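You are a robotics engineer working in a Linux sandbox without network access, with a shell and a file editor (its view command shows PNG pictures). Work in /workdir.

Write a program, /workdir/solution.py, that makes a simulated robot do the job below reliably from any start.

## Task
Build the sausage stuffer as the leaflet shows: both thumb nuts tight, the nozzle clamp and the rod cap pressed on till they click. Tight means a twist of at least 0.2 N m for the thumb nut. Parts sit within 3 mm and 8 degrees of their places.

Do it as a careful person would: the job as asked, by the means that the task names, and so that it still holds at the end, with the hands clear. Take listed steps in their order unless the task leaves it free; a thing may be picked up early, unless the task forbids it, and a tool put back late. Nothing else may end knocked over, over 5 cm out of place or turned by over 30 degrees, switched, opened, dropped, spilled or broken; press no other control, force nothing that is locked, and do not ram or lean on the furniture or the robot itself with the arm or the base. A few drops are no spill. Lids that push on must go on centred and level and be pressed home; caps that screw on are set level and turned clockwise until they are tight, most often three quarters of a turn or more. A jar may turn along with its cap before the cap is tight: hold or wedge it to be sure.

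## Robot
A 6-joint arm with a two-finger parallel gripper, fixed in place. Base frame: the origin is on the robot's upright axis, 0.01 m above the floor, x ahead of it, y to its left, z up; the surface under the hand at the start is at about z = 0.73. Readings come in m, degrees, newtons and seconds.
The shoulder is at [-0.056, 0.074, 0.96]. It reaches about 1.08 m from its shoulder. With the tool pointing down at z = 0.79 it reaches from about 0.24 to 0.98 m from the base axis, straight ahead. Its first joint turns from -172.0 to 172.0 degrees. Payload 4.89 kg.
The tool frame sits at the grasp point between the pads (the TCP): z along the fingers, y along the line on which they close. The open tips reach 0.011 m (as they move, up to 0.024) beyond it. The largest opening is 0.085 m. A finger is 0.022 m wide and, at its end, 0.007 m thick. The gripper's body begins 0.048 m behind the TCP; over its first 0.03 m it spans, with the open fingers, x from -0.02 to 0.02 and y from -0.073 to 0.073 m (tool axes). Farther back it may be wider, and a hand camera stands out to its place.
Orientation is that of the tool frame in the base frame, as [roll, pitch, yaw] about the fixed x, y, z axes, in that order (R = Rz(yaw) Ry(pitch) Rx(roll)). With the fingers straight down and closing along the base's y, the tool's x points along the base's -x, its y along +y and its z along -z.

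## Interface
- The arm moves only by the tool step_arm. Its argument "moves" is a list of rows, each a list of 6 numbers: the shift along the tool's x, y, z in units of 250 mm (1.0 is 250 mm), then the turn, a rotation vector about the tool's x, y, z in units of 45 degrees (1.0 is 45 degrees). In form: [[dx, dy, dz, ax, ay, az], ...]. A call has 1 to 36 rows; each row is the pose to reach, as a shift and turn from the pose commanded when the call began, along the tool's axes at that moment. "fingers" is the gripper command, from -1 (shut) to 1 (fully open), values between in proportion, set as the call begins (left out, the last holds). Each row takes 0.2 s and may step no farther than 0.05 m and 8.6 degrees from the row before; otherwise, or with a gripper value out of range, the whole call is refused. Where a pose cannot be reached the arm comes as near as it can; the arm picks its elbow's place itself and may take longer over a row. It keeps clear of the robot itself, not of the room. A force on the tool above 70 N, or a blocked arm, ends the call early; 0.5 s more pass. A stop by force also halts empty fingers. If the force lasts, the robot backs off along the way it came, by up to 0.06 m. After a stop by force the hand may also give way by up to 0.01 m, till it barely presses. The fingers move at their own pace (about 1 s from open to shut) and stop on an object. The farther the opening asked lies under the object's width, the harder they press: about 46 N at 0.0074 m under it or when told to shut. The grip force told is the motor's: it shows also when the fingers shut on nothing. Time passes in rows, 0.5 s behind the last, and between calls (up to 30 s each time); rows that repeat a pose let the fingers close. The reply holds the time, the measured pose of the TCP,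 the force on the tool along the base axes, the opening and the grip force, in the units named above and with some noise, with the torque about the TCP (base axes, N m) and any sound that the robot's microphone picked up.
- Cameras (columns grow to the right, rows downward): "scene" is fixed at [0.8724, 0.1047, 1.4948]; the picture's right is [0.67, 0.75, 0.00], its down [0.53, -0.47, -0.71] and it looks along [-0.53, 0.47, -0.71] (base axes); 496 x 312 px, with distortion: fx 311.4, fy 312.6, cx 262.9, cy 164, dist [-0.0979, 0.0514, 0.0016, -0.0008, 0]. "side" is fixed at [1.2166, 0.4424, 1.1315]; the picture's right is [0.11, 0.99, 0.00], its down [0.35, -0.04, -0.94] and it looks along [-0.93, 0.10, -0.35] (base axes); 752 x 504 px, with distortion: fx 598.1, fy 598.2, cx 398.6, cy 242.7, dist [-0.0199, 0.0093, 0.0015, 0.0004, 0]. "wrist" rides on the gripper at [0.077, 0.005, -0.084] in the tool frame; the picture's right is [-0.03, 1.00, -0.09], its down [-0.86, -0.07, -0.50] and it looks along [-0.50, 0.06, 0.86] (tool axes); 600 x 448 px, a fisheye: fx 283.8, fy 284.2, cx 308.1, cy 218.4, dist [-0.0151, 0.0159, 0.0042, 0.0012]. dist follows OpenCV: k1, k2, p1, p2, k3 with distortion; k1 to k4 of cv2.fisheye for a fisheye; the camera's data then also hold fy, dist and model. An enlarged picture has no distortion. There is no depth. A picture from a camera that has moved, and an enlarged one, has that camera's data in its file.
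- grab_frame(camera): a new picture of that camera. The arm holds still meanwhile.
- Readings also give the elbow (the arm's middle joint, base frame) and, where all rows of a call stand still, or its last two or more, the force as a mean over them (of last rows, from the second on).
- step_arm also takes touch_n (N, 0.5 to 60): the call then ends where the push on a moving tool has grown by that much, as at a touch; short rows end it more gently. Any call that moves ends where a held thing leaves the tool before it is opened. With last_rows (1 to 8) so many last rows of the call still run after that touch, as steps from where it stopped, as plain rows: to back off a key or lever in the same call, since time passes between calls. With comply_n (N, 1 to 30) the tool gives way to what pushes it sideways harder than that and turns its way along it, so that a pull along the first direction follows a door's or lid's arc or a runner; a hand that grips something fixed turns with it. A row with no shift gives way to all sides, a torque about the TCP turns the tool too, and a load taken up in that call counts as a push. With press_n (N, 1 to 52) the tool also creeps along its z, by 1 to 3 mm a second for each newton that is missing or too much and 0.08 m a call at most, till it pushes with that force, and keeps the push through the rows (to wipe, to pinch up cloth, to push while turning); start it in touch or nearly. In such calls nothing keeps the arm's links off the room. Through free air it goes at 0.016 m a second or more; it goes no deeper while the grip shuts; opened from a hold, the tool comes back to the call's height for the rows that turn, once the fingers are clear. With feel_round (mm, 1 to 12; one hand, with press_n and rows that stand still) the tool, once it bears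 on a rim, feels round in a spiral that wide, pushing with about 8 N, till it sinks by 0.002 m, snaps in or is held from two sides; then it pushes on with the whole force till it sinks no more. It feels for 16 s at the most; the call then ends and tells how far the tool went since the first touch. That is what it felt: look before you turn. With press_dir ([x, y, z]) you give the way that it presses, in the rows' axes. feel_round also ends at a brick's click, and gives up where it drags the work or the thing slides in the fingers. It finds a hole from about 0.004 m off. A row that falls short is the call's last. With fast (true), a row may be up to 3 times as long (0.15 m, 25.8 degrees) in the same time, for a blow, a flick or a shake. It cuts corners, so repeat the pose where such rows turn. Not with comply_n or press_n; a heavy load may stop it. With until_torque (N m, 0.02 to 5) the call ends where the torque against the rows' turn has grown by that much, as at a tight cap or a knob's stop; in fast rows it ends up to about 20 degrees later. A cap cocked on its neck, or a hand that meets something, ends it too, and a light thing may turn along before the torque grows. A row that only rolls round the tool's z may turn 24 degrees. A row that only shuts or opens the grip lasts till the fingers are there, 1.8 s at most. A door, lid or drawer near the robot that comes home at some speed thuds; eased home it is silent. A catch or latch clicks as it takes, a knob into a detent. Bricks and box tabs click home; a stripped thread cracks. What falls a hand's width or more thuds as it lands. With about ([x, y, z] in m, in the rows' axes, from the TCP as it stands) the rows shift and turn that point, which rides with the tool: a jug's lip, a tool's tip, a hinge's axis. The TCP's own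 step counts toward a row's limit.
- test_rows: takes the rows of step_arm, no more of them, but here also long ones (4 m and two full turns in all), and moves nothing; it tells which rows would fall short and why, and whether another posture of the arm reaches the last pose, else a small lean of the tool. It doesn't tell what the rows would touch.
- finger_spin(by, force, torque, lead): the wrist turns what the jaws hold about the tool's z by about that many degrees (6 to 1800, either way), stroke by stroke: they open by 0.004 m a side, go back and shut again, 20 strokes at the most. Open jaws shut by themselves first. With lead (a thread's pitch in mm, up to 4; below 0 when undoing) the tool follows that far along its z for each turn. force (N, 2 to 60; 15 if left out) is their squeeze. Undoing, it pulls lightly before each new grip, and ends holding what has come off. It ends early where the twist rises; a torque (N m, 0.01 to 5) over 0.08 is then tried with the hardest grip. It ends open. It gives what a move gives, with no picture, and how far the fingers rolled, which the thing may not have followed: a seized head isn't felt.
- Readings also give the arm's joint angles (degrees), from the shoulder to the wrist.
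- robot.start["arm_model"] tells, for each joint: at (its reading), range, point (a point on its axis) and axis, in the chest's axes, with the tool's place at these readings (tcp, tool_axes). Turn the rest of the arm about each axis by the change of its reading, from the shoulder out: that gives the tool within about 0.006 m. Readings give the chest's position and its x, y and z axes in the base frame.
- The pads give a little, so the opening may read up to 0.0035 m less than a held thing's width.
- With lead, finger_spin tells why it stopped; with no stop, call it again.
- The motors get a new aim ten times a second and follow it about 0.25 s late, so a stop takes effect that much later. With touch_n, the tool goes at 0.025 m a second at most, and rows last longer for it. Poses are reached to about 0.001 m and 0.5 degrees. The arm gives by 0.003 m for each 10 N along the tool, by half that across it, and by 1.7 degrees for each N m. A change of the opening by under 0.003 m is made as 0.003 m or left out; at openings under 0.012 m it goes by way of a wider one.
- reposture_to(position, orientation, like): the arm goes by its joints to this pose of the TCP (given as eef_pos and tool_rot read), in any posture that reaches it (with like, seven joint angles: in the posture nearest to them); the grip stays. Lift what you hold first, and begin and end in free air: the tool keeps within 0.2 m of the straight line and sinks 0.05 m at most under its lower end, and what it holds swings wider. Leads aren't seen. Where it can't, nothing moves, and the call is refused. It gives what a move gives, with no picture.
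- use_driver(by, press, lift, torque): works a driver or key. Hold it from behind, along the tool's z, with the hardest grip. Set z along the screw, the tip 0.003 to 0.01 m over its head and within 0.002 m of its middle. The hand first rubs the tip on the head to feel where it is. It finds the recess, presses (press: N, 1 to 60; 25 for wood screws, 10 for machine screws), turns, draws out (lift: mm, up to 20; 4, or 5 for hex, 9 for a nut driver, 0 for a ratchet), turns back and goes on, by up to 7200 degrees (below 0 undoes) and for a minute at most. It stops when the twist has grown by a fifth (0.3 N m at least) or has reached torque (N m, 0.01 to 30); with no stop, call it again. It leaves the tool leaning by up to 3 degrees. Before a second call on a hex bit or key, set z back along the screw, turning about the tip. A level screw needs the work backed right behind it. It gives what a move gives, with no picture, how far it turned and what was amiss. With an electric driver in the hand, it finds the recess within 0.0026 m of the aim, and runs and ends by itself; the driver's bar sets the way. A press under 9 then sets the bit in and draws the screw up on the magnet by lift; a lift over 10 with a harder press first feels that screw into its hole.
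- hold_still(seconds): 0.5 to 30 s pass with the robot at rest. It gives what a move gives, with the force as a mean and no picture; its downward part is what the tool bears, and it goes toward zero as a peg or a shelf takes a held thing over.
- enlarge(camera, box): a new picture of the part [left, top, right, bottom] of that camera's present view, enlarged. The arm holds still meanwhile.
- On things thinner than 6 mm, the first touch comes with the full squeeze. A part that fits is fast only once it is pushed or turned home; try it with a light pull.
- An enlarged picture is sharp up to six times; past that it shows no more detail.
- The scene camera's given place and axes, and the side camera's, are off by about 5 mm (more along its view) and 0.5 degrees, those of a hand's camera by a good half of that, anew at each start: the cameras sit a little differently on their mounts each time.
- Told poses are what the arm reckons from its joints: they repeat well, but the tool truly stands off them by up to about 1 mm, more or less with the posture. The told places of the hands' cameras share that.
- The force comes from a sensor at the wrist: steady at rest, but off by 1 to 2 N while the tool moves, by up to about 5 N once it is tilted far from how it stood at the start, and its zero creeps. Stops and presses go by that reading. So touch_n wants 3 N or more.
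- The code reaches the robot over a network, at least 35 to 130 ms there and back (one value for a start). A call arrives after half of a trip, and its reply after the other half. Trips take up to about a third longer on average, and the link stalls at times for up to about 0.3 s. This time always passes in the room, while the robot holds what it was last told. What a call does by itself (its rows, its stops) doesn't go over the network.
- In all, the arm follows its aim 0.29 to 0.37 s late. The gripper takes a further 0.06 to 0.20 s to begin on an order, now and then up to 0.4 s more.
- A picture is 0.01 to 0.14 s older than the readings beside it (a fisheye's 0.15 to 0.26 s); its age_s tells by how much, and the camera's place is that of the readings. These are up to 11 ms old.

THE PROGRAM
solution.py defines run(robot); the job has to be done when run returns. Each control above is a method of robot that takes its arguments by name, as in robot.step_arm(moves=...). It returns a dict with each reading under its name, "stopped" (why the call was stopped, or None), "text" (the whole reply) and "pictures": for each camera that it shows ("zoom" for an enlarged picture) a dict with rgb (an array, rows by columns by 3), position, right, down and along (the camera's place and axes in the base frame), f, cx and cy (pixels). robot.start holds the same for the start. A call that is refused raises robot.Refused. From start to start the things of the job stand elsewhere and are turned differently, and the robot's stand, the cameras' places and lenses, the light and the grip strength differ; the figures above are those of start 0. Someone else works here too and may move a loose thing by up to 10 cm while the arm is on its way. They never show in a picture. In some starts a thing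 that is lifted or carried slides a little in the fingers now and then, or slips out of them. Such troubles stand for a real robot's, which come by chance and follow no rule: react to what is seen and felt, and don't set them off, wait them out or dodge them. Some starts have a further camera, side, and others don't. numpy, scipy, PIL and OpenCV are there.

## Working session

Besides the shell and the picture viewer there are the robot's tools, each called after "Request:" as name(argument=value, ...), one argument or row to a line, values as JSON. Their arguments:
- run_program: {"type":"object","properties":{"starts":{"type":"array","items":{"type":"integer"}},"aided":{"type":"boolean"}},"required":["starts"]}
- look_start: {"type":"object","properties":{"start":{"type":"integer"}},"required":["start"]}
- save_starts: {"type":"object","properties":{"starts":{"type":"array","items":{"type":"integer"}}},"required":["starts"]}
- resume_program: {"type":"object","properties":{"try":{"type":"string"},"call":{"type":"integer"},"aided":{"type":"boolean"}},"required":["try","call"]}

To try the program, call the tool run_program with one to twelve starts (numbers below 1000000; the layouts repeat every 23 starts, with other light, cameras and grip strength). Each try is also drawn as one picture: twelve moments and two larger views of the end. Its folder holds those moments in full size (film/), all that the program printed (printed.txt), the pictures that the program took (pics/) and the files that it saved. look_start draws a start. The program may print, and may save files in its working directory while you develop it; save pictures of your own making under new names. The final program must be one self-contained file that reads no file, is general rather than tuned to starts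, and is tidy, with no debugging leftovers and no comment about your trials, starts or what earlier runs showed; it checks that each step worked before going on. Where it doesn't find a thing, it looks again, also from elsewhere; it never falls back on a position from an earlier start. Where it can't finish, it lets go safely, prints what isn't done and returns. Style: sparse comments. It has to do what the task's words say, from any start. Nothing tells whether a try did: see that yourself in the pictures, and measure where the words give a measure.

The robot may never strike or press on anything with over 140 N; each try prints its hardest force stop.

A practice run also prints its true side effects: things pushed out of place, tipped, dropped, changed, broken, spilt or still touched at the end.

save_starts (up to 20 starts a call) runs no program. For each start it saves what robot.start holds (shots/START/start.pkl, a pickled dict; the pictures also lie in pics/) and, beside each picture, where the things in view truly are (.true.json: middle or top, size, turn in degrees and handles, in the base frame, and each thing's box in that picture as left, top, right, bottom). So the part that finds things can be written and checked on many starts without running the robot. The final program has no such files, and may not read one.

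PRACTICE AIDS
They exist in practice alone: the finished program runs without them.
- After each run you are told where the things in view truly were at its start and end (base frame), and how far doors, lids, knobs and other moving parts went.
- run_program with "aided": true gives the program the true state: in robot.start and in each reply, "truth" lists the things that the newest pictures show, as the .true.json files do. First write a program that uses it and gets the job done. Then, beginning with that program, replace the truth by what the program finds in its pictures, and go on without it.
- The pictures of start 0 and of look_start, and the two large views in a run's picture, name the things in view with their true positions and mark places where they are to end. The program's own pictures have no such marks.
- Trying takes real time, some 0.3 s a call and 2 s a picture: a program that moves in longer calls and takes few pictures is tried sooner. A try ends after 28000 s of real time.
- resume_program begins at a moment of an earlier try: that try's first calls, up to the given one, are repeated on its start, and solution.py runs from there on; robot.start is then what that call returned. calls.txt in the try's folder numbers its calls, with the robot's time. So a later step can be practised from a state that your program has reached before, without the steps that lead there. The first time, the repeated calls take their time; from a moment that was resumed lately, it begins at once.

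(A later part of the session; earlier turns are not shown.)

Request:
run_program(
  starts=[20,21,22,115,116,117,119,120,121,122,129,132],
)

```text
start 20: the program ran to its end; ended at 1842 s after 770 calls; force stops 0; side effects: none; picture: runs/020_start20/film.png
truly, at the start (base frame, m): barrel gasket middle [0.387, 0.658, 0.757], turned -1.0 degrees; stuffer piston middle [0.732, 0.635, 0.823], turned -152.0 degrees; piston seal middle [0.825, 0.649, 0.758], turned -1.0 degrees; piston disc middle [0.195, 0.528, 0.751], turned -92.0 degrees; steel barrel middle [0.204, 0.734, 0.787], turned 72.0 degrees; spacer sleeve middle [0.919, 0.571, 0.773], turned 176.0 degrees; spacer sleeve middle [0.794, 0.386, 0.773], turned 157.0 degrees; stuffer yoke middle [0.755, 0.552, 0.76], turned -179.0 degrees; guide bush middle [0.917, 0.499, 0.748], turned -31.0 degrees; steel washer middle [0.68, 0.447, 0.755], turned 16.0 degrees; steel washer middle [0.729, 0.443, 0.755], turned -1.0 degrees; rubber buffer middle [0.838, 0.388, 0.745], turned 169.0 degrees; palm grip middle [0.368, 0.543, 0.755], turned 67.0 degrees; white nozzle middle [0.318, 0.395, 0.776], turned 144.0 degrees; yellow nozzle middle [0.56, 0.387, 0.776], turned -174.0 degrees; blue nozzle middle [0.396, 0.425, 0.784], turned 174.0 degrees
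truly, at the end (base frame, m): barrel gasket middle [0.549, 0.601, 0.792], turned -14.0 degrees; stuffer piston middle [0.551, 0.601, 0.881], turned -153.0 degrees; piston seal middle [0.55, 0.601, 0.816], turned 27.0 degrees; piston disc middle [0.551, 0.601, 0.828], turned -151.0 degrees; steel barrel middle [0.551, 0.601, 0.84], turned 20.0 degrees; spacer sleeve middle [0.483, 0.603, 0.849], turned -171.0 degrees; spacer sleeve middle [0.618, 0.599, 0.849], turned 167.0 degrees; stuffer yoke middle [0.55, 0.601, 0.89], turned 179.0 degrees; guide bush middle [0.55, 0.601, 0.895], turned 28.0 degrees; steel washer middle [0.617, 0.599, 0.897], turned -31.0 degrees; steel washer middle [0.483, 0.602, 0.897], turned -31.0 degrees; rubber buffer middle [0.55, 0.601, 0.911], turned 131.0 degrees; palm grip middle [0.551, 0.601, 0.938], turned 66.0 degrees; white nozzle middle [0.547, 0.509, 0.772], turned 178.0 degrees; yellow nozzle middle [0.476, 0.533, 0.795], turned -160.0 degrees; blue nozzle middle [0.621, 0.529, 0.795], turned -84.0 degrees
white nozzle: in place
clamp: clicked home
gasket: in place
piston: in place
seal: in place
disc: in place
barrel: in place
sleeve: in place
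sleeve: in place
yoke: in place
bush: in place
washer: in place
washer: in place
nut: tightened to 0.3 N m
nut: tightened to 0.3 N m
buffer: in place
palm grip: in place
cap: clicked home
blue nozzle: in place
yellow nozzle: in place
The sausage stuffer is built.

start 21: the program ran to its end; ended at 1654 s after 687 calls; force stops 0; side effects: none; picture: runs/020_start21/film.png
truly, at the start (base frame, m): barrel gasket middle [0.362, 0.6, 0.769], turned -4.0 degrees; stuffer piston middle [0.718, 0.574, 0.839], turned -17.0 degrees; piston seal middle [0.827, 0.568, 0.77], turned -4.0 degrees; piston disc middle [0.196, 0.49, 0.767], turned 7.0 degrees; steel barrel middle [0.247, 0.659, 0.805], turned 80.0 degrees; spacer sleeve middle [0.822, 0.343, 0.795], turned 110.0 degrees; spacer sleeve middle [0.87, 0.409, 0.795], turned 125.0 degrees; stuffer yoke middle [0.749, 0.468, 0.772], turned -7.0 degrees; guide bush middle [0.563, 0.36, 0.768], turned 107.0 degrees; steel washer middle [0.66, 0.359, 0.767], turned -4.0 degrees; steel washer middle [0.715, 0.355, 0.767], turned -4.0 degrees; rubber buffer middle [0.698, 0.331, 0.765], turned 153.0 degrees; palm grip middle [0.488, 0.358, 0.767], turned -18.0 degrees; white nozzle middle [0.337, 0.47, 0.798], turned -2.0 degrees; yellow nozzle middle [0.268, 0.477, 0.798], turned 34.0 degrees; blue nozzle middle [0.227, 0.372, 0.798], turned -123.0 degrees
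truly, at the end (base frame, m): barrel gasket middle [0.535, 0.534, 0.807], turned -20.0 degrees; stuffer piston middle [0.535, 0.533, 0.901], turned -7.0 degrees; piston seal middle [0.535, 0.533, 0.832], turned 12.0 degrees; piston disc middle [0.535, 0.534, 0.844], turned 73.0 degrees; steel barrel middle [0.536, 0.533, 0.857], turned 50.0 degrees; spacer sleeve middle [0.607, 0.527, 0.867], turned 121.0 degrees; spacer sleeve middle [0.464, 0.539, 0.867], turned 150.0 degrees; stuffer yoke middle [0.536, 0.534, 0.91], turned -4.0 degrees; guide bush middle [0.536, 0.533, 0.916], turned 133.0 degrees; steel washer middle [0.606, 0.528, 0.918], turned -57.0 degrees; steel washer middle [0.464, 0.539, 0.918], turned -28.0 degrees; rubber buffer middle [0.535, 0.533, 0.933], turned 178.0 degrees; palm grip middle [0.535, 0.533, 0.961], turned 14.0 degrees; white nozzle middle [0.529, 0.435, 0.785], turned -3.0 degrees; yellow nozzle middle [0.453, 0.465, 0.81], turned 30.0 degrees; blue nozzle middle [0.607, 0.453, 0.81], turned 55.0 degrees
white nozzle: in place
clamp: clicked home
gasket: in place
piston: in place
seal: in place
disc: in place
barrel: in place
sleeve: in place
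sleeve: in place
yoke: in place
bush: in place
washer: in place
washer: in place
nut: tightened to 0.3 N m
nut: tightened to 0.3 N m
buffer: in place
palm grip: in place
cap: clicked home
blue nozzle: in place
yellow nozzle: in place
The sausage stuffer is built.

start 22: the program ran to its end; ended at 1661 s after 687 calls; force stops 0; side effects: none; picture: runs/020_start22/film.png
truly, at the start (base frame, m): barrel gasket middle [0.324, 0.571, 0.761], turned -1.0 degrees; stuffer piston middle [0.654, 0.565, 0.83], turned -137.0 degrees; piston seal middle [0.782, 0.566, 0.762], turned -1.0 degrees; piston disc middle [0.194, 0.476, 0.759], turned -90.0 degrees; steel barrel middle [0.136, 0.62, 0.792], turned -105.0 degrees; spacer sleeve middle [0.771, 0.302, 0.778], turned 48.0 degrees; spacer sleeve middle [0.495, 0.335, 0.787], turned -160.0 degrees; stuffer yoke middle [0.703, 0.468, 0.764], turned 162.0 degrees; guide bush middle [0.812, 0.401, 0.76], turned 118.0 degrees; steel washer middle [0.63, 0.351, 0.759], turned -1.0 degrees; steel washer middle [0.682, 0.351, 0.759], turned 2.0 degrees; rubber buffer middle [0.736, 0.347, 0.757], turned 66.0 degrees; palm grip middle [0.301, 0.481, 0.759], turned 123.0 degrees; white nozzle middle [0.407, 0.332, 0.789], turned 138.0 degrees; yellow nozzle middle [0.358, 0.4, 0.789], turned -138.0 degrees; blue nozzle middle [0.201, 0.342, 0.789], turned 28.0 degrees
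truly, at the end (base frame, m): barrel gasket middle [0.5, 0.511, 0.798], turned -15.0 degrees; stuffer piston middle [0.5, 0.512, 0.89], turned -124.0 degrees; piston seal middle [0.5, 0.513, 0.822], turned 11.0 degrees; piston disc middle [0.5, 0.512, 0.835], turned -11.0 degrees; steel barrel middle [0.5, 0.512, 0.847], turned -151.0 degrees; spacer sleeve middle [0.43, 0.514, 0.857], turned 77.0 degrees; spacer sleeve middle [0.571, 0.511, 0.857], turned -161.0 degrees; stuffer yoke middle [0.501, 0.512, 0.9], turned 179.0 degrees; guide bush middle [0.501, 0.513, 0.905], turned 147.0 degrees; steel washer middle [0.571, 0.511, 0.907], turned -47.0 degrees; steel washer middle [0.431, 0.513, 0.907], turned -39.0 degrees; rubber buffer middle [0.5, 0.512, 0.922], turned 79.0 degrees; palm grip middle [0.5, 0.512, 0.95], turned 123.0 degrees; white nozzle middle [0.497, 0.416, 0.777], turned -3.0 degrees; yellow nozzle middle [0.423, 0.44, 0.801], turned -140.0 degrees; blue nozzle middle [0.576, 0.437, 0.801], turned -78.0 degrees
white nozzle: in place
clamp: clicked home
gasket: in place
piston: in place
seal: in place
disc: in place
barrel: in place
sleeve: in place
sleeve: in place
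yoke: in place
bush: in place
washer: in place
washer: in place
nut: tightened to 0.3 N m
nut: tightened to 0.3 N m
buffer: in place
palm grip: in place
cap: clicked home
blue nozzle: in place
yellow nozzle: in place
The sausage stuffer is built.

start 115: the program ran to its end; ended at 2245 s after 971 calls; force stops 0; side effects: none; picture: runs/020_start115/film.png
truly, at the start (base frame, m): barrel gasket middle [0.197, 0.692, 0.749], turned 5.0 degrees; stuffer piston middle [0.521, 0.718, 0.816], turned 50.0 degrees; piston seal middle [0.64, 0.73, 0.75], turned 5.0 degrees; piston disc middle [0.048, 0.563, 0.747], turned -92.0 degrees; steel barrel middle [0.085, 0.701, 0.784], turned -52.0 degrees; spacer sleeve middle [0.63, 0.523, 0.774], turned 62.0 degrees; spacer sleeve middle [0.341, 0.436, 0.766], turned -27.0 degrees; stuffer yoke middle [0.579, 0.632, 0.752], turned 178.0 degrees; guide bush middle [0.691, 0.529, 0.749], turned 176.0 degrees; steel washer middle [0.514, 0.508, 0.748], turned 5.0 degrees; steel washer middle [0.565, 0.514, 0.748], turned -168.0 degrees; rubber buffer middle [0.267, 0.458, 0.745], turned 6.0 degrees; palm grip middle [0.206, 0.53, 0.747], turned 137.0 degrees; white nozzle middle [0.092, 0.508, 0.777], turned 75.0 degrees; yellow nozzle middle [0.16, 0.426, 0.768], turned -14.0 degrees; blue nozzle middle [0.064, 0.445, 0.777], turned -3.0 degrees
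truly, at the end (base frame, m): barrel gasket middle [0.373, 0.651, 0.785], turned -9.0 degrees; stuffer piston middle [0.373, 0.651, 0.875], turned 53.0 degrees; piston seal middle [0.373, 0.652, 0.809], turned 16.0 degrees; piston disc middle [0.374, 0.652, 0.821], turned -30.0 degrees; steel barrel middle [0.374, 0.652, 0.833], turned -123.0 degrees; spacer sleeve middle [0.442, 0.657, 0.843], turned 82.0 degrees; spacer sleeve middle [0.305, 0.646, 0.843], turned -22.0 degrees; stuffer yoke middle [0.374, 0.652, 0.884], turned -175.0 degrees; guide bush middle [0.374, 0.652, 0.889], turned -163.0 degrees; steel washer middle [0.44, 0.657, 0.891], turned -24.0 degrees; steel washer middle [0.305, 0.645, 0.891], turned 169.0 degrees; rubber buffer middle [0.373, 0.651, 0.906], turned 6.0 degrees; palm grip middle [0.373, 0.651, 0.933], turned 83.0 degrees; white nozzle middle [0.381, 0.558, 0.765], turned 6.0 degrees; yellow nozzle middle [0.306, 0.574, 0.788], turned -23.0 degrees; blue nozzle middle [0.453, 0.586, 0.788], turned 63.0 degrees
white nozzle: in place
clamp: clicked home
gasket: in place
piston: in place
seal: in place
disc: in place
barrel: in place
sleeve: in place
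sleeve: in place
yoke: in place
bush: in place
washer: in place
washer: in place
nut: tightened to 0.3 N m
nut: the part is no longer where it was; trying again
nut: tightened to 0.3 N m
buffer: in place
palm grip: the part slipped out of the fingers; trying again
palm grip: the part slipped out of the fingers; trying again
palm grip: in place
cap: clicked home
blue nozzle: in place
yellow nozzle: in place
The sausage stuffer is built.

start 116: the program ran to its end; ended at 2599 s after 1138 calls; force stops 0; side effects: none; picture: runs/020_start116/film.png
truly, at the start (base frame, m): barrel gasket middle [0.391, 0.555, 0.757], turned -1.0 degrees; stuffer piston middle [0.728, 0.569, 0.824], turned -12.0 degrees; piston seal middle [0.838, 0.553, 0.758], turned -1.0 degrees; piston disc middle [0.269, 0.469, 0.755], turned -138.0 degrees; steel barrel middle [0.239, 0.634, 0.788], turned -90.0 degrees; spacer sleeve middle [0.517, 0.286, 0.773], turned -15.0 degrees; spacer sleeve middle [0.924, 0.397, 0.773], turned -153.0 degrees; stuffer yoke middle [0.807, 0.452, 0.76], turned 18.0 degrees; guide bush middle [0.567, 0.329, 0.756], turned 31.0 degrees; steel washer middle [0.691, 0.343, 0.755], turned -1.0 degrees; steel washer middle [0.743, 0.342, 0.755], turned -1.0 degrees; rubber buffer middle [0.889, 0.35, 0.753], turned -9.0 degrees; palm grip middle [0.349, 0.44, 0.755], turned 126.0 degrees; white nozzle middle [0.276, 0.33, 0.784], turned -176.0 degrees; yellow nozzle middle [0.34, 0.288, 0.776], turned -178.0 degrees; blue nozzle middle [0.342, 0.343, 0.784], turned 162.0 degrees
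truly, at the end (base frame, m): barrel gasket middle [0.563, 0.498, 0.793], turned 127.0 degrees; stuffer piston middle [0.563, 0.499, 0.883], turned -10.0 degrees; piston seal middle [0.563, 0.499, 0.817], turned -24.0 degrees; piston disc middle [0.563, 0.499, 0.829], turned -69.0 degrees; steel barrel middle [0.563, 0.499, 0.841], turned -132.0 degrees; spacer sleeve middle [0.632, 0.498, 0.851], turned 0.0 degrees; spacer sleeve middle [0.495, 0.5, 0.851], turned -137.0 degrees; stuffer yoke middle [0.563, 0.499, 0.892], turned -1.0 degrees; guide bush middle [0.563, 0.499, 0.897], turned 33.0 degrees; steel washer middle [0.632, 0.498, 0.899], turned -45.0 degrees; steel washer middle [0.495, 0.5, 0.899], turned -31.0 degrees; rubber buffer middle [0.563, 0.499, 0.914], turned 7.0 degrees; palm grip middle [0.563, 0.499, 0.941], turned 111.0 degrees; white nozzle middle [0.563, 0.405, 0.773], turned 179.0 degrees; yellow nozzle middle [0.489, 0.428, 0.796], turned -29.0 degrees; blue nozzle middle [0.637, 0.427, 0.796], turned -49.0 degrees
white nozzle: in place
clamp: clicked home
gasket: the part slipped out of the fingers; trying again
gasket: in place
piston: in place
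seal: in place
disc: the part slipped out of the fingers; trying again
disc: in place
barrel: in place
sleeve: in place
sleeve: in place
yoke: in place
bush: in place
washer: in place
washer: in place
nut: tightened to 0.3 N m
nut: tightened to 0.3 N m
buffer: in place
palm grip: in place
cap: clicked home
blue nozzle: in place
yellow nozzle: in place
The sausage stuffer is built.

start 117: the program ran to its end; ended at 1684 s after 714 calls; force stops 0; side effects: none; picture: runs/020_start117/film.png
truly, at the start (base frame, m): barrel gasket middle [0.302, 0.576, 0.752], turned 5.0 degrees; stuffer piston middle [0.638, 0.624, 0.819], turned 128.0 degrees; piston seal middle [0.75, 0.62, 0.753], turned 5.0 degrees; piston disc middle [0.141, 0.472, 0.748], turned 97.0 degrees; steel barrel middle [0.198, 0.578, 0.787], turned 138.0 degrees; spacer sleeve middle [0.536, 0.34, 0.768], turned 95.0 degrees; spacer sleeve middle [0.499, 0.39, 0.777], turned 31.0 degrees; stuffer yoke middle [0.718, 0.523, 0.754], turned -156.0 degrees; guide bush middle [0.786, 0.425, 0.751], turned -104.0 degrees; steel washer middle [0.624, 0.398, 0.75], turned 6.0 degrees; steel washer middle [0.678, 0.399, 0.75], turned -1.0 degrees; rubber buffer middle [0.633, 0.343, 0.739], turned -55.0 degrees; palm grip middle [0.38, 0.37, 0.75], turned -107.0 degrees; white nozzle middle [0.28, 0.406, 0.779], turned 155.0 degrees; yellow nozzle middle [0.325, 0.459, 0.779], turned -10.0 degrees; blue nozzle middle [0.221, 0.46, 0.779], turned -110.0 degrees
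truly, at the end (base frame, m): barrel gasket middle [0.481, 0.536, 0.788], turned 25.0 degrees; stuffer piston middle [0.48, 0.537, 0.879], turned 134.0 degrees; piston seal middle [0.479, 0.537, 0.812], turned -28.0 degrees; piston disc middle [0.479, 0.537, 0.825], turned 32.0 degrees; steel barrel middle [0.479, 0.537, 0.837], turned 65.0 degrees; spacer sleeve middle [0.412, 0.532, 0.846], turned 102.0 degrees; spacer sleeve middle [0.549, 0.542, 0.846], turned 34.0 degrees; stuffer yoke middle [0.481, 0.537, 0.888], turned -176.0 degrees; guide bush middle [0.48, 0.537, 0.893], turned -88.0 degrees; steel washer middle [0.549, 0.542, 0.895], turned -44.0 degrees; steel washer middle [0.412, 0.532, 0.895], turned -38.0 degrees; rubber buffer middle [0.479, 0.536, 0.91], turned 61.0 degrees; palm grip middle [0.48, 0.537, 0.937], turned -101.0 degrees; white nozzle middle [0.487, 0.442, 0.768], turned 5.0 degrees; yellow nozzle middle [0.411, 0.46, 0.791], turned -4.0 degrees; blue nozzle middle [0.56, 0.47, 0.791], turned -30.0 degrees
white nozzle: in place
clamp: clicked home
gasket: in place
piston: in place
seal: in place
disc: in place
barrel: in place
sleeve: in place
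sleeve: in place
yoke: in place
bush: in place
washer: in place
washer: in place
nut: tightened to 0.3 N m
nut: tightened to 0.3 N m
buffer: in place
palm grip: in place
cap: clicked home
blue nozzle: in place
yellow nozzle: in place
The sausage stuffer is built.

start 119: the program ran to its end; ended at 2037 s after 854 calls; force stops 0; side effects: none; picture: runs/020_start119/film.png
truly, at the start (base frame, m): barrel gasket middle [0.241, 0.733, 0.754], turned 5.0 degrees; stuffer piston middle [0.558, 0.778, 0.821], turned 177.0 degrees; piston seal middle [0.685, 0.775, 0.755], turned 5.0 degrees; piston disc middle [0.147, 0.633, 0.752], turned -93.0 degrees; steel barrel middle [0.121, 0.81, 0.786], turned 1.0 degrees; spacer sleeve middle [0.466, 0.486, 0.771], turned 142.0 degrees; spacer sleeve middle [0.618, 0.602, 0.78], turned 49.0 degrees; stuffer yoke middle [0.644, 0.679, 0.757], turned 5.0 degrees; guide bush middle [0.532, 0.491, 0.745], turned 35.0 degrees; steel washer middle [0.563, 0.548, 0.753], turned 0.0 degrees; steel washer middle [0.613, 0.559, 0.753], turned 7.0 degrees; rubber buffer middle [0.448, 0.546, 0.75], turned 105.0 degrees; palm grip middle [0.186, 0.465, 0.749], turned -61.0 degrees; white nozzle middle [0.063, 0.612, 0.773], turned 89.0 degrees; yellow nozzle middle [0.127, 0.523, 0.782], turned -80.0 degrees; blue nozzle middle [0.266, 0.504, 0.782], turned 165.0 degrees
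truly, at the end (base frame, m): barrel gasket middle [0.418, 0.695, 0.79], turned -7.0 degrees; stuffer piston middle [0.418, 0.695, 0.881], turned 171.0 degrees; piston seal middle [0.418, 0.695, 0.814], turned 44.0 degrees; piston disc middle [0.418, 0.695, 0.827], turned -49.0 degrees; steel barrel middle [0.419, 0.694, 0.839], turned 2.0 degrees; spacer sleeve middle [0.349, 0.688, 0.848], turned 150.0 degrees; spacer sleeve middle [0.487, 0.7, 0.848], turned 55.0 degrees; stuffer yoke middle [0.417, 0.695, 0.89], turned -175.0 degrees; guide bush middle [0.417, 0.695, 0.895], turned 59.0 degrees; steel washer middle [0.486, 0.7, 0.897], turned -40.0 degrees; steel washer middle [0.35, 0.688, 0.897], turned -27.0 degrees; rubber buffer middle [0.418, 0.694, 0.911], turned 23.0 degrees; palm grip middle [0.418, 0.695, 0.938], turned -102.0 degrees; white nozzle middle [0.429, 0.601, 0.77], turned 8.0 degrees; yellow nozzle middle [0.351, 0.616, 0.793], turned -90.0 degrees; blue nozzle middle [0.499, 0.63, 0.793], turned -115.0 degrees
white nozzle: in place
clamp: clicked home
gasket: in place
piston: in place
seal: in place
disc: in place
barrel: in place
sleeve: in place
sleeve: in place
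yoke: in place
bush: in place
washer: in place
washer: in place
nut: tightened to 0.3 N m
nut: tightened to 0.3 N m
buffer: in place
palm grip: in place
cap: clicked home
blue nozzle: in place
yellow nozzle: in place
The sausage stuffer is built.

start 120: the program ran to its end; ended at 1591 s after 681 calls; force stops 0; side effects: none; picture: runs/020_start120/film.png
truly, at the start (base frame, m): barrel gasket middle [0.363, 0.593, 0.754], turned -2.0 degrees; stuffer piston middle [0.709, 0.591, 0.822], turned 163.0 degrees; piston seal middle [0.815, 0.576, 0.755], turned -2.0 degrees; piston disc middle [0.197, 0.477, 0.752], turned -109.0 degrees; steel barrel middle [0.241, 0.613, 0.789], turned 67.0 degrees; spacer sleeve middle [0.744, 0.361, 0.78], turned -33.0 degrees; spacer sleeve middle [0.516, 0.347, 0.78], turned 95.0 degrees; stuffer yoke middle [0.779, 0.484, 0.757], turned -174.0 degrees; guide bush middle [0.838, 0.434, 0.754], turned 101.0 degrees; steel washer middle [0.662, 0.369, 0.753], turned -178.0 degrees; steel washer middle [0.711, 0.37, 0.753], turned 158.0 degrees; rubber buffer middle [0.577, 0.325, 0.746], turned 127.0 degrees; palm grip middle [0.381, 0.469, 0.752], turned -95.0 degrees; white nozzle middle [0.36, 0.324, 0.773], turned 80.0 degrees; yellow nozzle middle [0.604, 0.363, 0.782], turned -45.0 degrees; blue nozzle middle [0.425, 0.321, 0.773], turned -66.0 degrees
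truly, at the end (base frame, m): barrel gasket middle [0.535, 0.531, 0.791], turned -23.0 degrees; stuffer piston middle [0.536, 0.53, 0.882], turned 176.0 degrees; piston seal middle [0.535, 0.53, 0.815], turned 21.0 degrees; piston disc middle [0.535, 0.531, 0.827], turned -22.0 degrees; steel barrel middle [0.536, 0.53, 0.84], turned 81.0 degrees; spacer sleeve middle [0.466, 0.533, 0.849], turned -4.0 degrees; spacer sleeve middle [0.604, 0.528, 0.849], turned 100.0 degrees; stuffer yoke middle [0.535, 0.53, 0.891], turned 178.0 degrees; guide bush middle [0.535, 0.531, 0.896], turned 113.0 degrees; steel washer middle [0.605, 0.527, 0.898], turned 119.0 degrees; steel washer middle [0.466, 0.533, 0.898], turned 113.0 degrees; rubber buffer middle [0.535, 0.53, 0.913], turned -118.0 degrees; palm grip middle [0.536, 0.53, 0.941], turned -95.0 degrees; white nozzle middle [0.53, 0.435, 0.77], turned 176.0 degrees; yellow nozzle middle [0.457, 0.461, 0.794], turned -17.0 degrees; blue nozzle middle [0.607, 0.455, 0.794], turned 37.0 degrees
white nozzle: in place
clamp: clicked home
gasket: in place
piston: in place
seal: in place
disc: in place
barrel: in place
sleeve: in place
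sleeve: in place
yoke: in place
bush: in place
washer: in place
washer: in place
nut: tightened to 0.3 N m
nut: tightened to 0.3 N m
buffer: in place
palm grip: in place
cap: clicked home
blue nozzle: in place
yellow nozzle: in place
The sausage stuffer is built.

start 121: the program ran to its end; ended at 1668 s after 688 calls; force stops 0; side effects: none; picture: runs/020_start121/film.png
truly, at the start (base frame, m): barrel gasket middle [0.342, 0.606, 0.754], turned 4.0 degrees; stuffer piston middle [0.663, 0.638, 0.82], turned -123.0 degrees; piston seal middle [0.778, 0.639, 0.755], turned 4.0 degrees; piston disc middle [0.232, 0.502, 0.752], turned 50.0 degrees; steel barrel middle [0.2, 0.674, 0.784], turned -2.0 degrees; spacer sleeve middle [0.636, 0.369, 0.77], turned -178.0 degrees; spacer sleeve middle [0.756, 0.491, 0.778], turned -169.0 degrees; stuffer yoke middle [0.755, 0.531, 0.756], turned -177.0 degrees; guide bush middle [0.867, 0.593, 0.745], turned 85.0 degrees; steel washer middle [0.651, 0.422, 0.752], turned 4.0 degrees; steel washer middle [0.702, 0.426, 0.752], turned 4.0 degrees; rubber buffer middle [0.589, 0.401, 0.75], turned -146.0 degrees; palm grip middle [0.188, 0.35, 0.749], turned -50.0 degrees; white nozzle middle [0.321, 0.345, 0.772], turned 12.0 degrees; yellow nozzle middle [0.392, 0.434, 0.781], turned -71.0 degrees; blue nozzle middle [0.153, 0.546, 0.772], turned -159.0 degrees
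truly, at the end (base frame, m): barrel gasket middle [0.513, 0.564, 0.789], turned -6.0 degrees; stuffer piston middle [0.514, 0.564, 0.877], turned -133.0 degrees; piston seal middle [0.514, 0.564, 0.813], turned -1.0 degrees; piston disc middle [0.514, 0.564, 0.825], turned 16.0 degrees; steel barrel middle [0.513, 0.564, 0.836], turned -13.0 degrees; spacer sleeve middle [0.448, 0.559, 0.846], turned -158.0 degrees; spacer sleeve middle [0.582, 0.569, 0.846], turned -164.0 degrees; stuffer yoke middle [0.515, 0.563, 0.886], turned 4.0 degrees; guide bush middle [0.515, 0.564, 0.891], turned 59.0 degrees; steel washer middle [0.582, 0.569, 0.893], turned -40.0 degrees; steel washer middle [0.447, 0.56, 0.893], turned -34.0 degrees; rubber buffer middle [0.515, 0.564, 0.908], turned -142.0 degrees; palm grip middle [0.514, 0.564, 0.934], turned -75.0 degrees; white nozzle middle [0.521, 0.473, 0.769], turned 6.0 degrees; yellow nozzle middle [0.447, 0.489, 0.792], turned -65.0 degrees; blue nozzle middle [0.591, 0.499, 0.792], turned -65.0 degrees
white nozzle: in place
clamp: clicked home
gasket: in place
piston: in place
seal: in place
disc: in place
barrel: in place
sleeve: in place
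sleeve: in place
yoke: in place
bush: in place
washer: in place
washer: in place
nut: tightened to 0.3 N m
nut: tightened to 0.3 N m
buffer: in place
palm grip: in place
cap: clicked home
blue nozzle: in place
yellow nozzle: in place
The sausage stuffer is built.

start 122: the program ran to its end; ended at 1744 s after 706 calls; force stops 0; side effects: none; picture: runs/020_start122/film.png
truly, at the start (base frame, m): barrel gasket middle [0.438, 0.64, 0.757], turned -4.0 degrees; stuffer piston middle [0.808, 0.631, 0.825], turned -152.0 degrees; piston seal middle [0.894, 0.612, 0.758], turned -4.0 degrees; piston disc middle [0.313, 0.582, 0.755], turned -8.0 degrees; steel barrel middle [0.299, 0.671, 0.792], turned 169.0 degrees; spacer sleeve middle [0.599, 0.436, 0.782], turned 153.0 degrees; spacer sleeve middle [0.944, 0.336, 0.774], turned -86.0 degrees; stuffer yoke middle [0.839, 0.498, 0.757], turned 147.0 degrees; guide bush middle [0.882, 0.347, 0.751], turned 139.0 degrees; steel washer middle [0.73, 0.404, 0.755], turned -8.0 degrees; steel washer middle [0.788, 0.405, 0.755], turned 18.0 degrees; rubber buffer middle [0.966, 0.446, 0.744], turned -146.0 degrees; palm grip middle [0.417, 0.52, 0.755], turned 111.0 degrees; white nozzle middle [0.374, 0.449, 0.785], turned -101.0 degrees; yellow nozzle middle [0.346, 0.376, 0.776], turned -100.0 degrees; blue nozzle middle [0.261, 0.417, 0.785], turned 117.0 degrees
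truly, at the end (base frame, m): barrel gasket middle [0.608, 0.572, 0.794], turned -23.0 degrees; stuffer piston middle [0.609, 0.572, 0.886], turned -153.0 degrees; piston seal middle [0.609, 0.572, 0.818], turned 49.0 degrees; piston disc middle [0.609, 0.572, 0.831], turned -9.0 degrees; steel barrel middle [0.609, 0.572, 0.843], turned 169.0 degrees; spacer sleeve middle [0.679, 0.569, 0.853], turned 151.0 degrees; spacer sleeve middle [0.539, 0.576, 0.853], turned -60.0 degrees; stuffer yoke middle [0.609, 0.572, 0.895], turned 177.0 degrees; guide bush middle [0.609, 0.571, 0.901], turned -50.0 degrees; steel washer middle [0.679, 0.569, 0.902], turned -74.0 degrees; steel washer middle [0.539, 0.576, 0.902], turned -16.0 degrees; rubber buffer middle [0.609, 0.572, 0.918], turned -123.0 degrees; palm grip middle [0.609, 0.572, 0.945], turned 108.0 degrees; white nozzle middle [0.602, 0.476, 0.773], turned -5.0 degrees; yellow nozzle middle [0.53, 0.503, 0.797], turned -88.0 degrees; blue nozzle middle [0.68, 0.496, 0.797], turned -156.0 degrees
white nozzle: in place
clamp: clicked home
gasket: in place
piston: in place
seal: in place
disc: in place
barrel: in place
sleeve: in place
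sleeve: in place
yoke: in place
bush: in place
washer: in place
washer: in place
nut: tightened to 0.3 N m
nut: tightened to 0.3 N m
buffer: in place
palm grip: in place
cap: clicked home
blue nozzle: in place
yellow nozzle: in place
The sausage stuffer is built.

start 129: the simulator could not run this start; take another

start 132: the program ran to its end; ended at 2881 s after 1074 calls; force stops 0; side effects: none; picture: runs/020_start132/film.png
truly, at the start (base frame, m): barrel gasket middle [0.365, 0.663, 0.768], turned -5.0 degrees; stuffer piston middle [0.721, 0.608, 0.838], turned -86.0 degrees; piston seal middle [0.824, 0.628, 0.769], turned -5.0 degrees; piston disc middle [0.239, 0.583, 0.766], turned 55.0 degrees; steel barrel middle [0.183, 0.743, 0.8], turned -45.0 degrees; spacer sleeve middle [0.931, 0.533, 0.758], turned -92.0 degrees; spacer sleeve middle [0.836, 0.386, 0.794], turned 32.0 degrees; stuffer yoke middle [0.765, 0.537, 0.771], turned -5.0 degrees; guide bush middle [0.814, 0.442, 0.768], turned -132.0 degrees; steel washer middle [0.657, 0.423, 0.767], turned -5.0 degrees; steel washer middle [0.711, 0.418, 0.767], turned -5.0 degrees; rubber buffer middle [0.797, 0.401, 0.764], turned 19.0 degrees; palm grip middle [0.297, 0.473, 0.766], turned -135.0 degrees; white nozzle middle [0.501, 0.463, 0.797], turned 21.0 degrees; yellow nozzle middle [0.161, 0.456, 0.788], turned 93.0 degrees; blue nozzle middle [0.411, 0.417, 0.797], turned 87.0 degrees
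truly, at the end (base frame, m): barrel gasket middle [0.539, 0.591, 0.806], turned -21.0 degrees; stuffer piston middle [0.538, 0.591, 0.899], turned -79.0 degrees; piston seal middle [0.538, 0.591, 0.83], turned 21.0 degrees; piston disc middle [0.538, 0.592, 0.843], turned 99.0 degrees; steel barrel middle [0.539, 0.591, 0.855], turned -83.0 degrees; spacer sleeve middle [0.468, 0.597, 0.865], turned -157.0 degrees; spacer sleeve middle [0.608, 0.587, 0.865], turned 57.0 degrees; stuffer yoke middle [0.539, 0.592, 0.908], turned -4.0 degrees; guide bush middle [0.539, 0.591, 0.913], turned -115.0 degrees; steel washer middle [0.609, 0.587, 0.915], turned -29.0 degrees; steel washer middle [0.468, 0.597, 0.915], turned -37.0 degrees; rubber buffer middle [0.538, 0.592, 0.93], turned 35.0 degrees; palm grip middle [0.538, 0.591, 0.958], turned -142.0 degrees; white nozzle middle [0.53, 0.495, 0.785], turned 173.0 degrees; yellow nozzle middle [0.457, 0.524, 0.809], turned 72.0 degrees; blue nozzle middle [0.609, 0.513, 0.809], turned 177.0 degrees
white nozzle: in place
clamp: clicked home
gasket: in place
piston: in place
seal: in place
disc: in place
barrel: in place
sleeve: in place
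sleeve: in place
yoke: in place
bush: in place
washer: in place
washer: in place
nut: tightened to 0.3 N m
nut: tightened to 0.3 N m
buffer: in place
palm grip: in place
cap: clicked home
blue nozzle: in place
yellow nozzle: in place
The sausage stuffer is built.
```

```bash
cd /workdir; ls runs | grep ^020; ls -la runs/020_start129 2>/dev/null; cat runs/020_start129/printed.txt 2>/dev/null | tail -20; tail -5 runs/020_start129/calls.txt 2>/dev/null; echo ---; cat runs/020_start132/printed.txt | tail -40; echo ---; grep -c . mc2.txt; grep FAIL mc2.txt | head -20
```

```text
020_start115
020_start116
020_start117
020_start119
020_start120
020_start121
020_start122
020_start132
020_start20
020_start21
020_start22
---
white nozzle: in place
clamp: clicked home
gasket: in place
piston: in place
seal: in place
disc: in place
barrel: in place
sleeve: in place
sleeve: in place
yoke: in place
bush: in place
washer: in place
washer: in place
nut: tightened to 0.3 N m
nut: tightened to 0.3 N m
buffer: in place
palm grip: in place
cap: clicked home
blue nozzle: in place
yellow nozzle: in place
The sausage stuffer is built.
---
641
22 s17 7 sleeve at [464, 16, 1] r 1093: FAIL stock [] 3s
25 s14 3 piston at [467, 50, 72] r 1115: FAIL stock ['seal 6.2/6'] 7s
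67 s17 8 sleeve at [445, 22, 1] r 1082: FAIL stock [] 6s
466 s14 3 piston at [399, 123, 72] r 1098: FAIL stock ['seal 6.2/6'] 7s
545 s12 4 seal at [390, 60, -4] r 1093: FAIL stock ['sleev 3.3/30', 'yoke 3.7/12'] 20s
578 s17 7 sleeve at [403, 48, 1] r 1065: FAIL stock [] 12s
```

```bash
cd /workdir; ls runs/020_start132 runs/020_start132/film | head -40; awk '{print $1,$2,$3,$4}' runs/020_start132/calls.txt | awk 'NR%60==1' | head -30; head -3 runs/020_start132/calls.txt | cut -c1-200; for d in runs/020_start*; do echo $d $(wc -l < $d/calls.txt) $(tail -1 $d/calls.txt | cut -c1-60); done; cmp solution.py <(cat solution.py) ; md5sum solution.py
```

```text
runs/020_start132:
calls.txt
film
film.png
pics
printed.txt
solution.py

runs/020_start132/film:
00_0s.png
01_48s.png
02_114s.png
03_252s.png
04_440s.png
05_626s.png
06_960s.png
07_1335s.png
08_1668s.png
09_1993s.png
10_2498s.png
11_2881s.png
1 3.4 s step_arm
61 151.1 s step_arm
121 383.6 s enlarge
181 563.1 s step_arm
241 682.4 s enlarge
301 795.0 s enlarge
361 921.9 s enlarge
421 1066.3 s step_arm
481 1181.3 s enlarge
541 1424.8 s step_arm
601 1570.9 s step_arm
661 1676.6 s enlarge
721 1793.3 s step_arm
781 2081.2 s enlarge
841 2361.6 s step_arm
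901 2464.7 s step_arm
961 2592.0 s enlarge
1021 2785.2 s enlarge
1 3.4 s step_arm
2 3.5 s enlarge
3 11.0 s step_arm
runs/020_start115 971 971 2244.8 s step_arm
runs/020_start116 1138 1138 2599.0 s step_arm
runs/020_start117 714 714 1684.2 s step_arm
runs/020_start119 854 854 2037.2 s step_arm
runs/020_start120 681 681 1591.2 s step_arm
runs/020_start121 688 688 1668.1 s step_arm
runs/020_start122 706 706 1744.1 s step_arm
runs/020_start132 1074 1074 2881.0 s step_arm
runs/020_start20 770 770 1842.0 s step_arm
runs/020_start21 687 687 1653.9 s step_arm
runs/020_start22 687 687 1661.1 s step_arm
d276f1a5d8d9d47d932cad6c47f491da  solution.py
```

View /workdir/runs/020_start132/film.png

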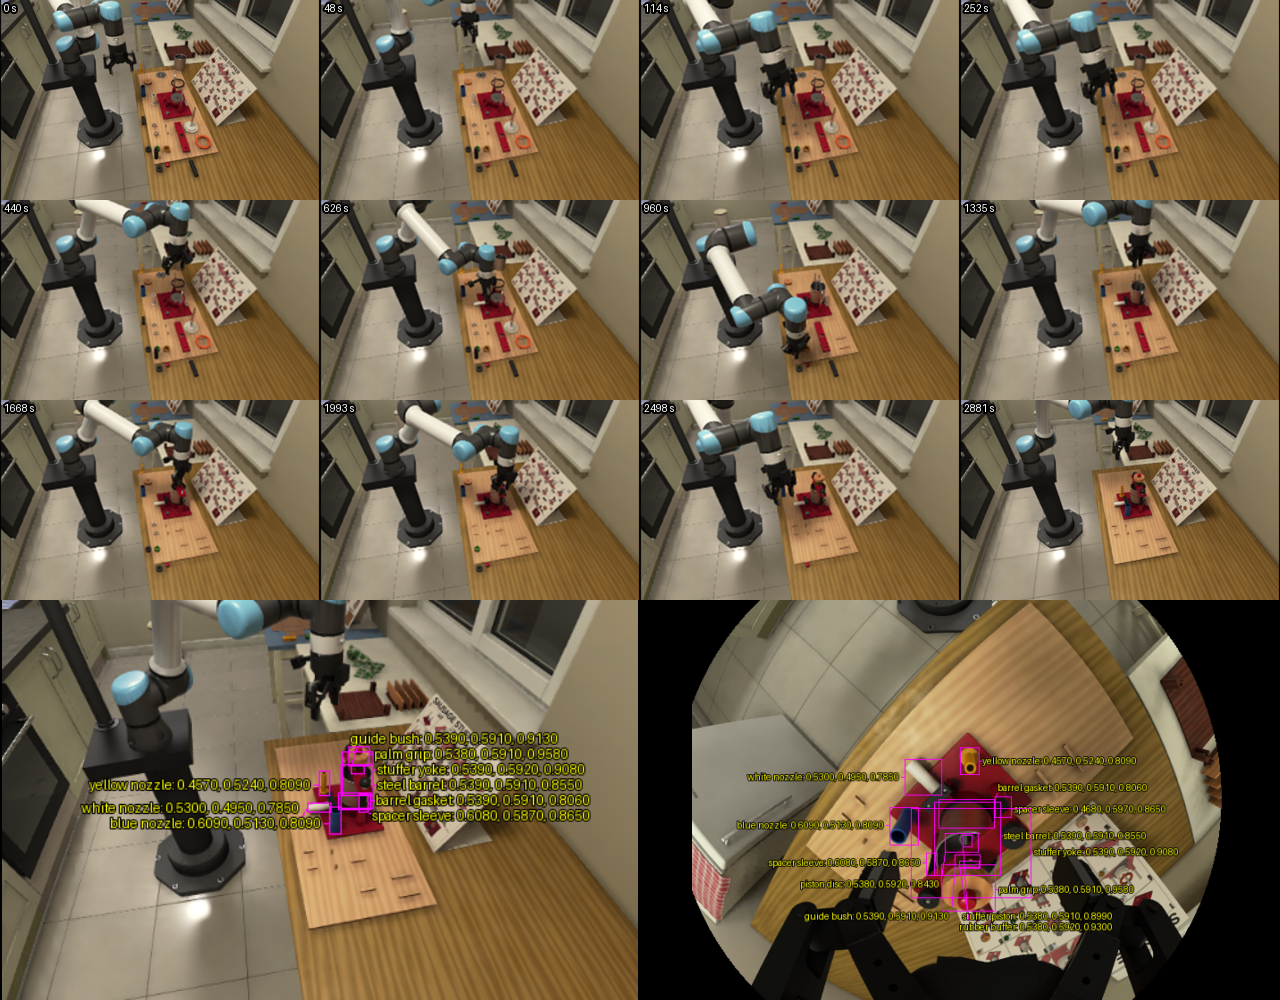

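Request:
run_program(
  starts=[152,175,118],
)

```text
start 152: the program ran to its end; ended at 1615 s after 680 calls; force stops 0; side effects: none; picture: runs/021_start152/film.png
truly, at the start (base frame, m): barrel gasket middle [0.337, 0.598, 0.759], turned 5.0 degrees; stuffer piston middle [0.927, 0.642, 0.819], turned -5.0 degrees; piston seal middle [0.796, 0.637, 0.76], turned 5.0 degrees; piston disc middle [0.211, 0.476, 0.757], turned -29.0 degrees; steel barrel middle [0.176, 0.659, 0.791], turned -86.0 degrees; spacer sleeve middle [0.553, 0.344, 0.776], turned 14.0 degrees; spacer sleeve middle [0.535, 0.386, 0.785], turned 101.0 degrees; stuffer yoke middle [0.737, 0.527, 0.761], turned 11.0 degrees; guide bush middle [0.83, 0.428, 0.758], turned -75.0 degrees; steel washer middle [0.667, 0.41, 0.757], turned -7.0 degrees; steel washer middle [0.719, 0.412, 0.757], turned 5.0 degrees; rubber buffer middle [0.334, 0.348, 0.755], turned -84.0 degrees; palm grip middle [0.354, 0.469, 0.757], turned 120.0 degrees; white nozzle middle [0.16, 0.52, 0.778], turned 104.0 degrees; yellow nozzle middle [0.272, 0.32, 0.778], turned -119.0 degrees; blue nozzle middle [0.194, 0.413, 0.787], turned 162.0 degrees
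truly, at the end (base frame, m): barrel gasket middle [0.519, 0.554, 0.796], turned -9.0 degrees; stuffer piston middle [0.519, 0.555, 0.889], turned -29.0 degrees; piston seal middle [0.519, 0.555, 0.82], turned 26.0 degrees; piston disc middle [0.518, 0.554, 0.833], turned 117.0 degrees; steel barrel middle [0.519, 0.555, 0.846], turned -99.0 degrees; spacer sleeve middle [0.449, 0.549, 0.855], turned 33.0 degrees; spacer sleeve middle [0.589, 0.56, 0.855], turned 105.0 degrees; stuffer yoke middle [0.519, 0.555, 0.898], turned 4.0 degrees; guide bush middle [0.519, 0.556, 0.903], turned -56.0 degrees; steel washer middle [0.589, 0.56, 0.905], turned -63.0 degrees; steel washer middle [0.449, 0.549, 0.905], turned -48.0 degrees; rubber buffer middle [0.519, 0.555, 0.921], turned -81.0 degrees; palm grip middle [0.519, 0.555, 0.948], turned 108.0 degrees; white nozzle middle [0.528, 0.458, 0.775], turned -174.0 degrees; yellow nozzle middle [0.449, 0.475, 0.799], turned 141.0 degrees; blue nozzle middle [0.601, 0.487, 0.799], turned -73.0 degrees
white nozzle: in place
clamp: clicked home
gasket: in place
piston: in place
seal: in place
disc: in place
barrel: in place
sleeve: in place
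sleeve: in place
yoke: in place
bush: in place
washer: in place
washer: in place
nut: tightened to 0.3 N m
nut: tightened to 0.3 N m
buffer: in place
palm grip: in place
cap: clicked home
blue nozzle: in place
yellow nozzle: in place
The sausage stuffer is built.

start 175: the program ran to its end; ended at 1745 s after 745 calls; force stops 0; side effects: none; picture: runs/021_start175/film.png
truly, at the start (base frame, m): barrel gasket middle [0.337, 0.598, 0.759], turned 5.0 degrees; stuffer piston middle [0.927, 0.642, 0.819], turned -5.0 degrees; piston seal middle [0.796, 0.637, 0.76], turned 5.0 degrees; piston disc middle [0.211, 0.476, 0.757], turned -29.0 degrees; steel barrel middle [0.174, 0.663, 0.79], turned -88.0 degrees; spacer sleeve middle [0.553, 0.344, 0.776], turned 14.0 degrees; spacer sleeve middle [0.535, 0.386, 0.785], turned 101.0 degrees; stuffer yoke middle [0.737, 0.527, 0.761], turned 11.0 degrees; guide bush middle [0.83, 0.428, 0.758], turned -75.0 degrees; steel washer middle [0.667, 0.41, 0.757], turned -7.0 degrees; steel washer middle [0.719, 0.412, 0.757], turned 5.0 degrees; rubber buffer middle [0.334, 0.348, 0.755], turned -84.0 degrees; palm grip middle [0.354, 0.469, 0.757], turned 120.0 degrees; white nozzle middle [0.16, 0.52, 0.778], turned 104.0 degrees; yellow nozzle middle [0.272, 0.32, 0.778], turned -119.0 degrees; blue nozzle middle [0.194, 0.413, 0.787], turned 162.0 degrees
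truly, at the end (base frame, m): barrel gasket middle [0.519, 0.554, 0.796], turned -4.0 degrees; stuffer piston middle [0.519, 0.555, 0.889], turned -30.0 degrees; piston seal middle [0.519, 0.555, 0.82], turned 13.0 degrees; piston disc middle [0.519, 0.556, 0.833], turned 108.0 degrees; steel barrel middle [0.519, 0.555, 0.846], turned -97.0 degrees; spacer sleeve middle [0.449, 0.549, 0.855], turned 34.0 degrees; spacer sleeve middle [0.59, 0.561, 0.855], turned 106.0 degrees; stuffer yoke middle [0.52, 0.556, 0.898], turned 5.0 degrees; guide bush middle [0.52, 0.556, 0.903], turned -8.0 degrees; steel washer middle [0.59, 0.561, 0.905], turned -67.0 degrees; steel washer middle [0.449, 0.55, 0.905], turned -43.0 degrees; rubber buffer middle [0.519, 0.556, 0.921], turned -81.0 degrees; palm grip middle [0.519, 0.555, 0.948], turned 111.0 degrees; white nozzle middle [0.529, 0.459, 0.775], turned -174.0 degrees; yellow nozzle middle [0.45, 0.475, 0.799], turned 141.0 degrees; blue nozzle middle [0.602, 0.488, 0.799], turned -88.0 degrees
white nozzle: in place
clamp: clicked home
gasket: in place
piston: in place
seal: in place
disc: in place
barrel: in place
sleeve: in place
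sleeve: in place
yoke: in place
bush: the part is no longer where it was; trying again
bush: in place
washer: in place
washer: in place
nut: tightened to 0.3 N m
nut: tightened to 0.3 N m
buffer: in place
palm grip: in place
cap: clicked home
blue nozzle: in place
yellow nozzle: in place
The sausage stuffer is built.

start 118: the program ran to its end; ended at 1497 s after 684 calls; force stops 0; side effects: none; picture: runs/021_start118/film.png
truly, at the start (base frame, m): barrel gasket middle [0.344, 0.646, 0.766], turned -3.0 degrees; stuffer piston middle [0.693, 0.65, 0.835], turned 50.0 degrees; piston seal middle [0.8, 0.626, 0.767], turned -3.0 degrees; piston disc middle [0.193, 0.564, 0.764], turned 99.0 degrees; steel barrel middle [0.168, 0.716, 0.798], turned -150.0 degrees; spacer sleeve middle [0.426, 0.408, 0.792], turned 30.0 degrees; spacer sleeve middle [0.784, 0.348, 0.783], turned 126.0 degrees; stuffer yoke middle [0.721, 0.528, 0.769], turned -177.0 degrees; guide bush middle [0.632, 0.368, 0.757], turned 74.0 degrees; steel washer middle [0.638, 0.413, 0.765], turned 19.0 degrees; steel washer middle [0.698, 0.412, 0.765], turned 172.0 degrees; rubber buffer middle [0.756, 0.431, 0.762], turned 14.0 degrees; palm grip middle [0.356, 0.527, 0.764], turned 82.0 degrees; white nozzle middle [0.293, 0.41, 0.795], turned 70.0 degrees; yellow nozzle middle [0.24, 0.508, 0.795], turned 94.0 degrees; blue nozzle middle [0.153, 0.471, 0.786], turned 161.0 degrees
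truly, at the end (base frame, m): barrel gasket middle [0.517, 0.581, 0.803], turned -22.0 degrees; stuffer piston middle [0.518, 0.582, 0.896], turned 77.0 degrees; piston seal middle [0.517, 0.582, 0.828], turned -1.0 degrees; piston disc middle [0.517, 0.581, 0.84], turned 151.0 degrees; steel barrel middle [0.517, 0.581, 0.853], turned 171.0 degrees; spacer sleeve middle [0.587, 0.578, 0.862], turned 26.0 degrees; spacer sleeve middle [0.448, 0.584, 0.862], turned 153.0 degrees; stuffer yoke middle [0.518, 0.581, 0.905], turned 177.0 degrees; guide bush middle [0.517, 0.581, 0.91], turned 88.0 degrees; steel washer middle [0.587, 0.578, 0.912], turned -13.0 degrees; steel washer middle [0.448, 0.585, 0.912], turned 135.0 degrees; rubber buffer middle [0.518, 0.581, 0.927], turned 35.0 degrees; palm grip middle [0.517, 0.582, 0.955], turned 78.0 degrees; white nozzle middle [0.511, 0.485, 0.783], turned 176.0 degrees; yellow nozzle middle [0.438, 0.512, 0.806], turned 77.0 degrees; blue nozzle middle [0.589, 0.505, 0.806], turned -126.0 degrees
white nozzle: in place
clamp: clicked home
gasket: in place
piston: in place
seal: in place
disc: in place
barrel: in place
sleeve: in place
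sleeve: in place
yoke: in place
bush: in place
washer: in place
washer: in place
nut: tightened to 0.3 N m
nut: tightened to 0.3 N m
buffer: in place
palm grip: in place
cap: clicked home
blue nozzle: in place
yellow nozzle: in place
The sausage stuffer is built.
```

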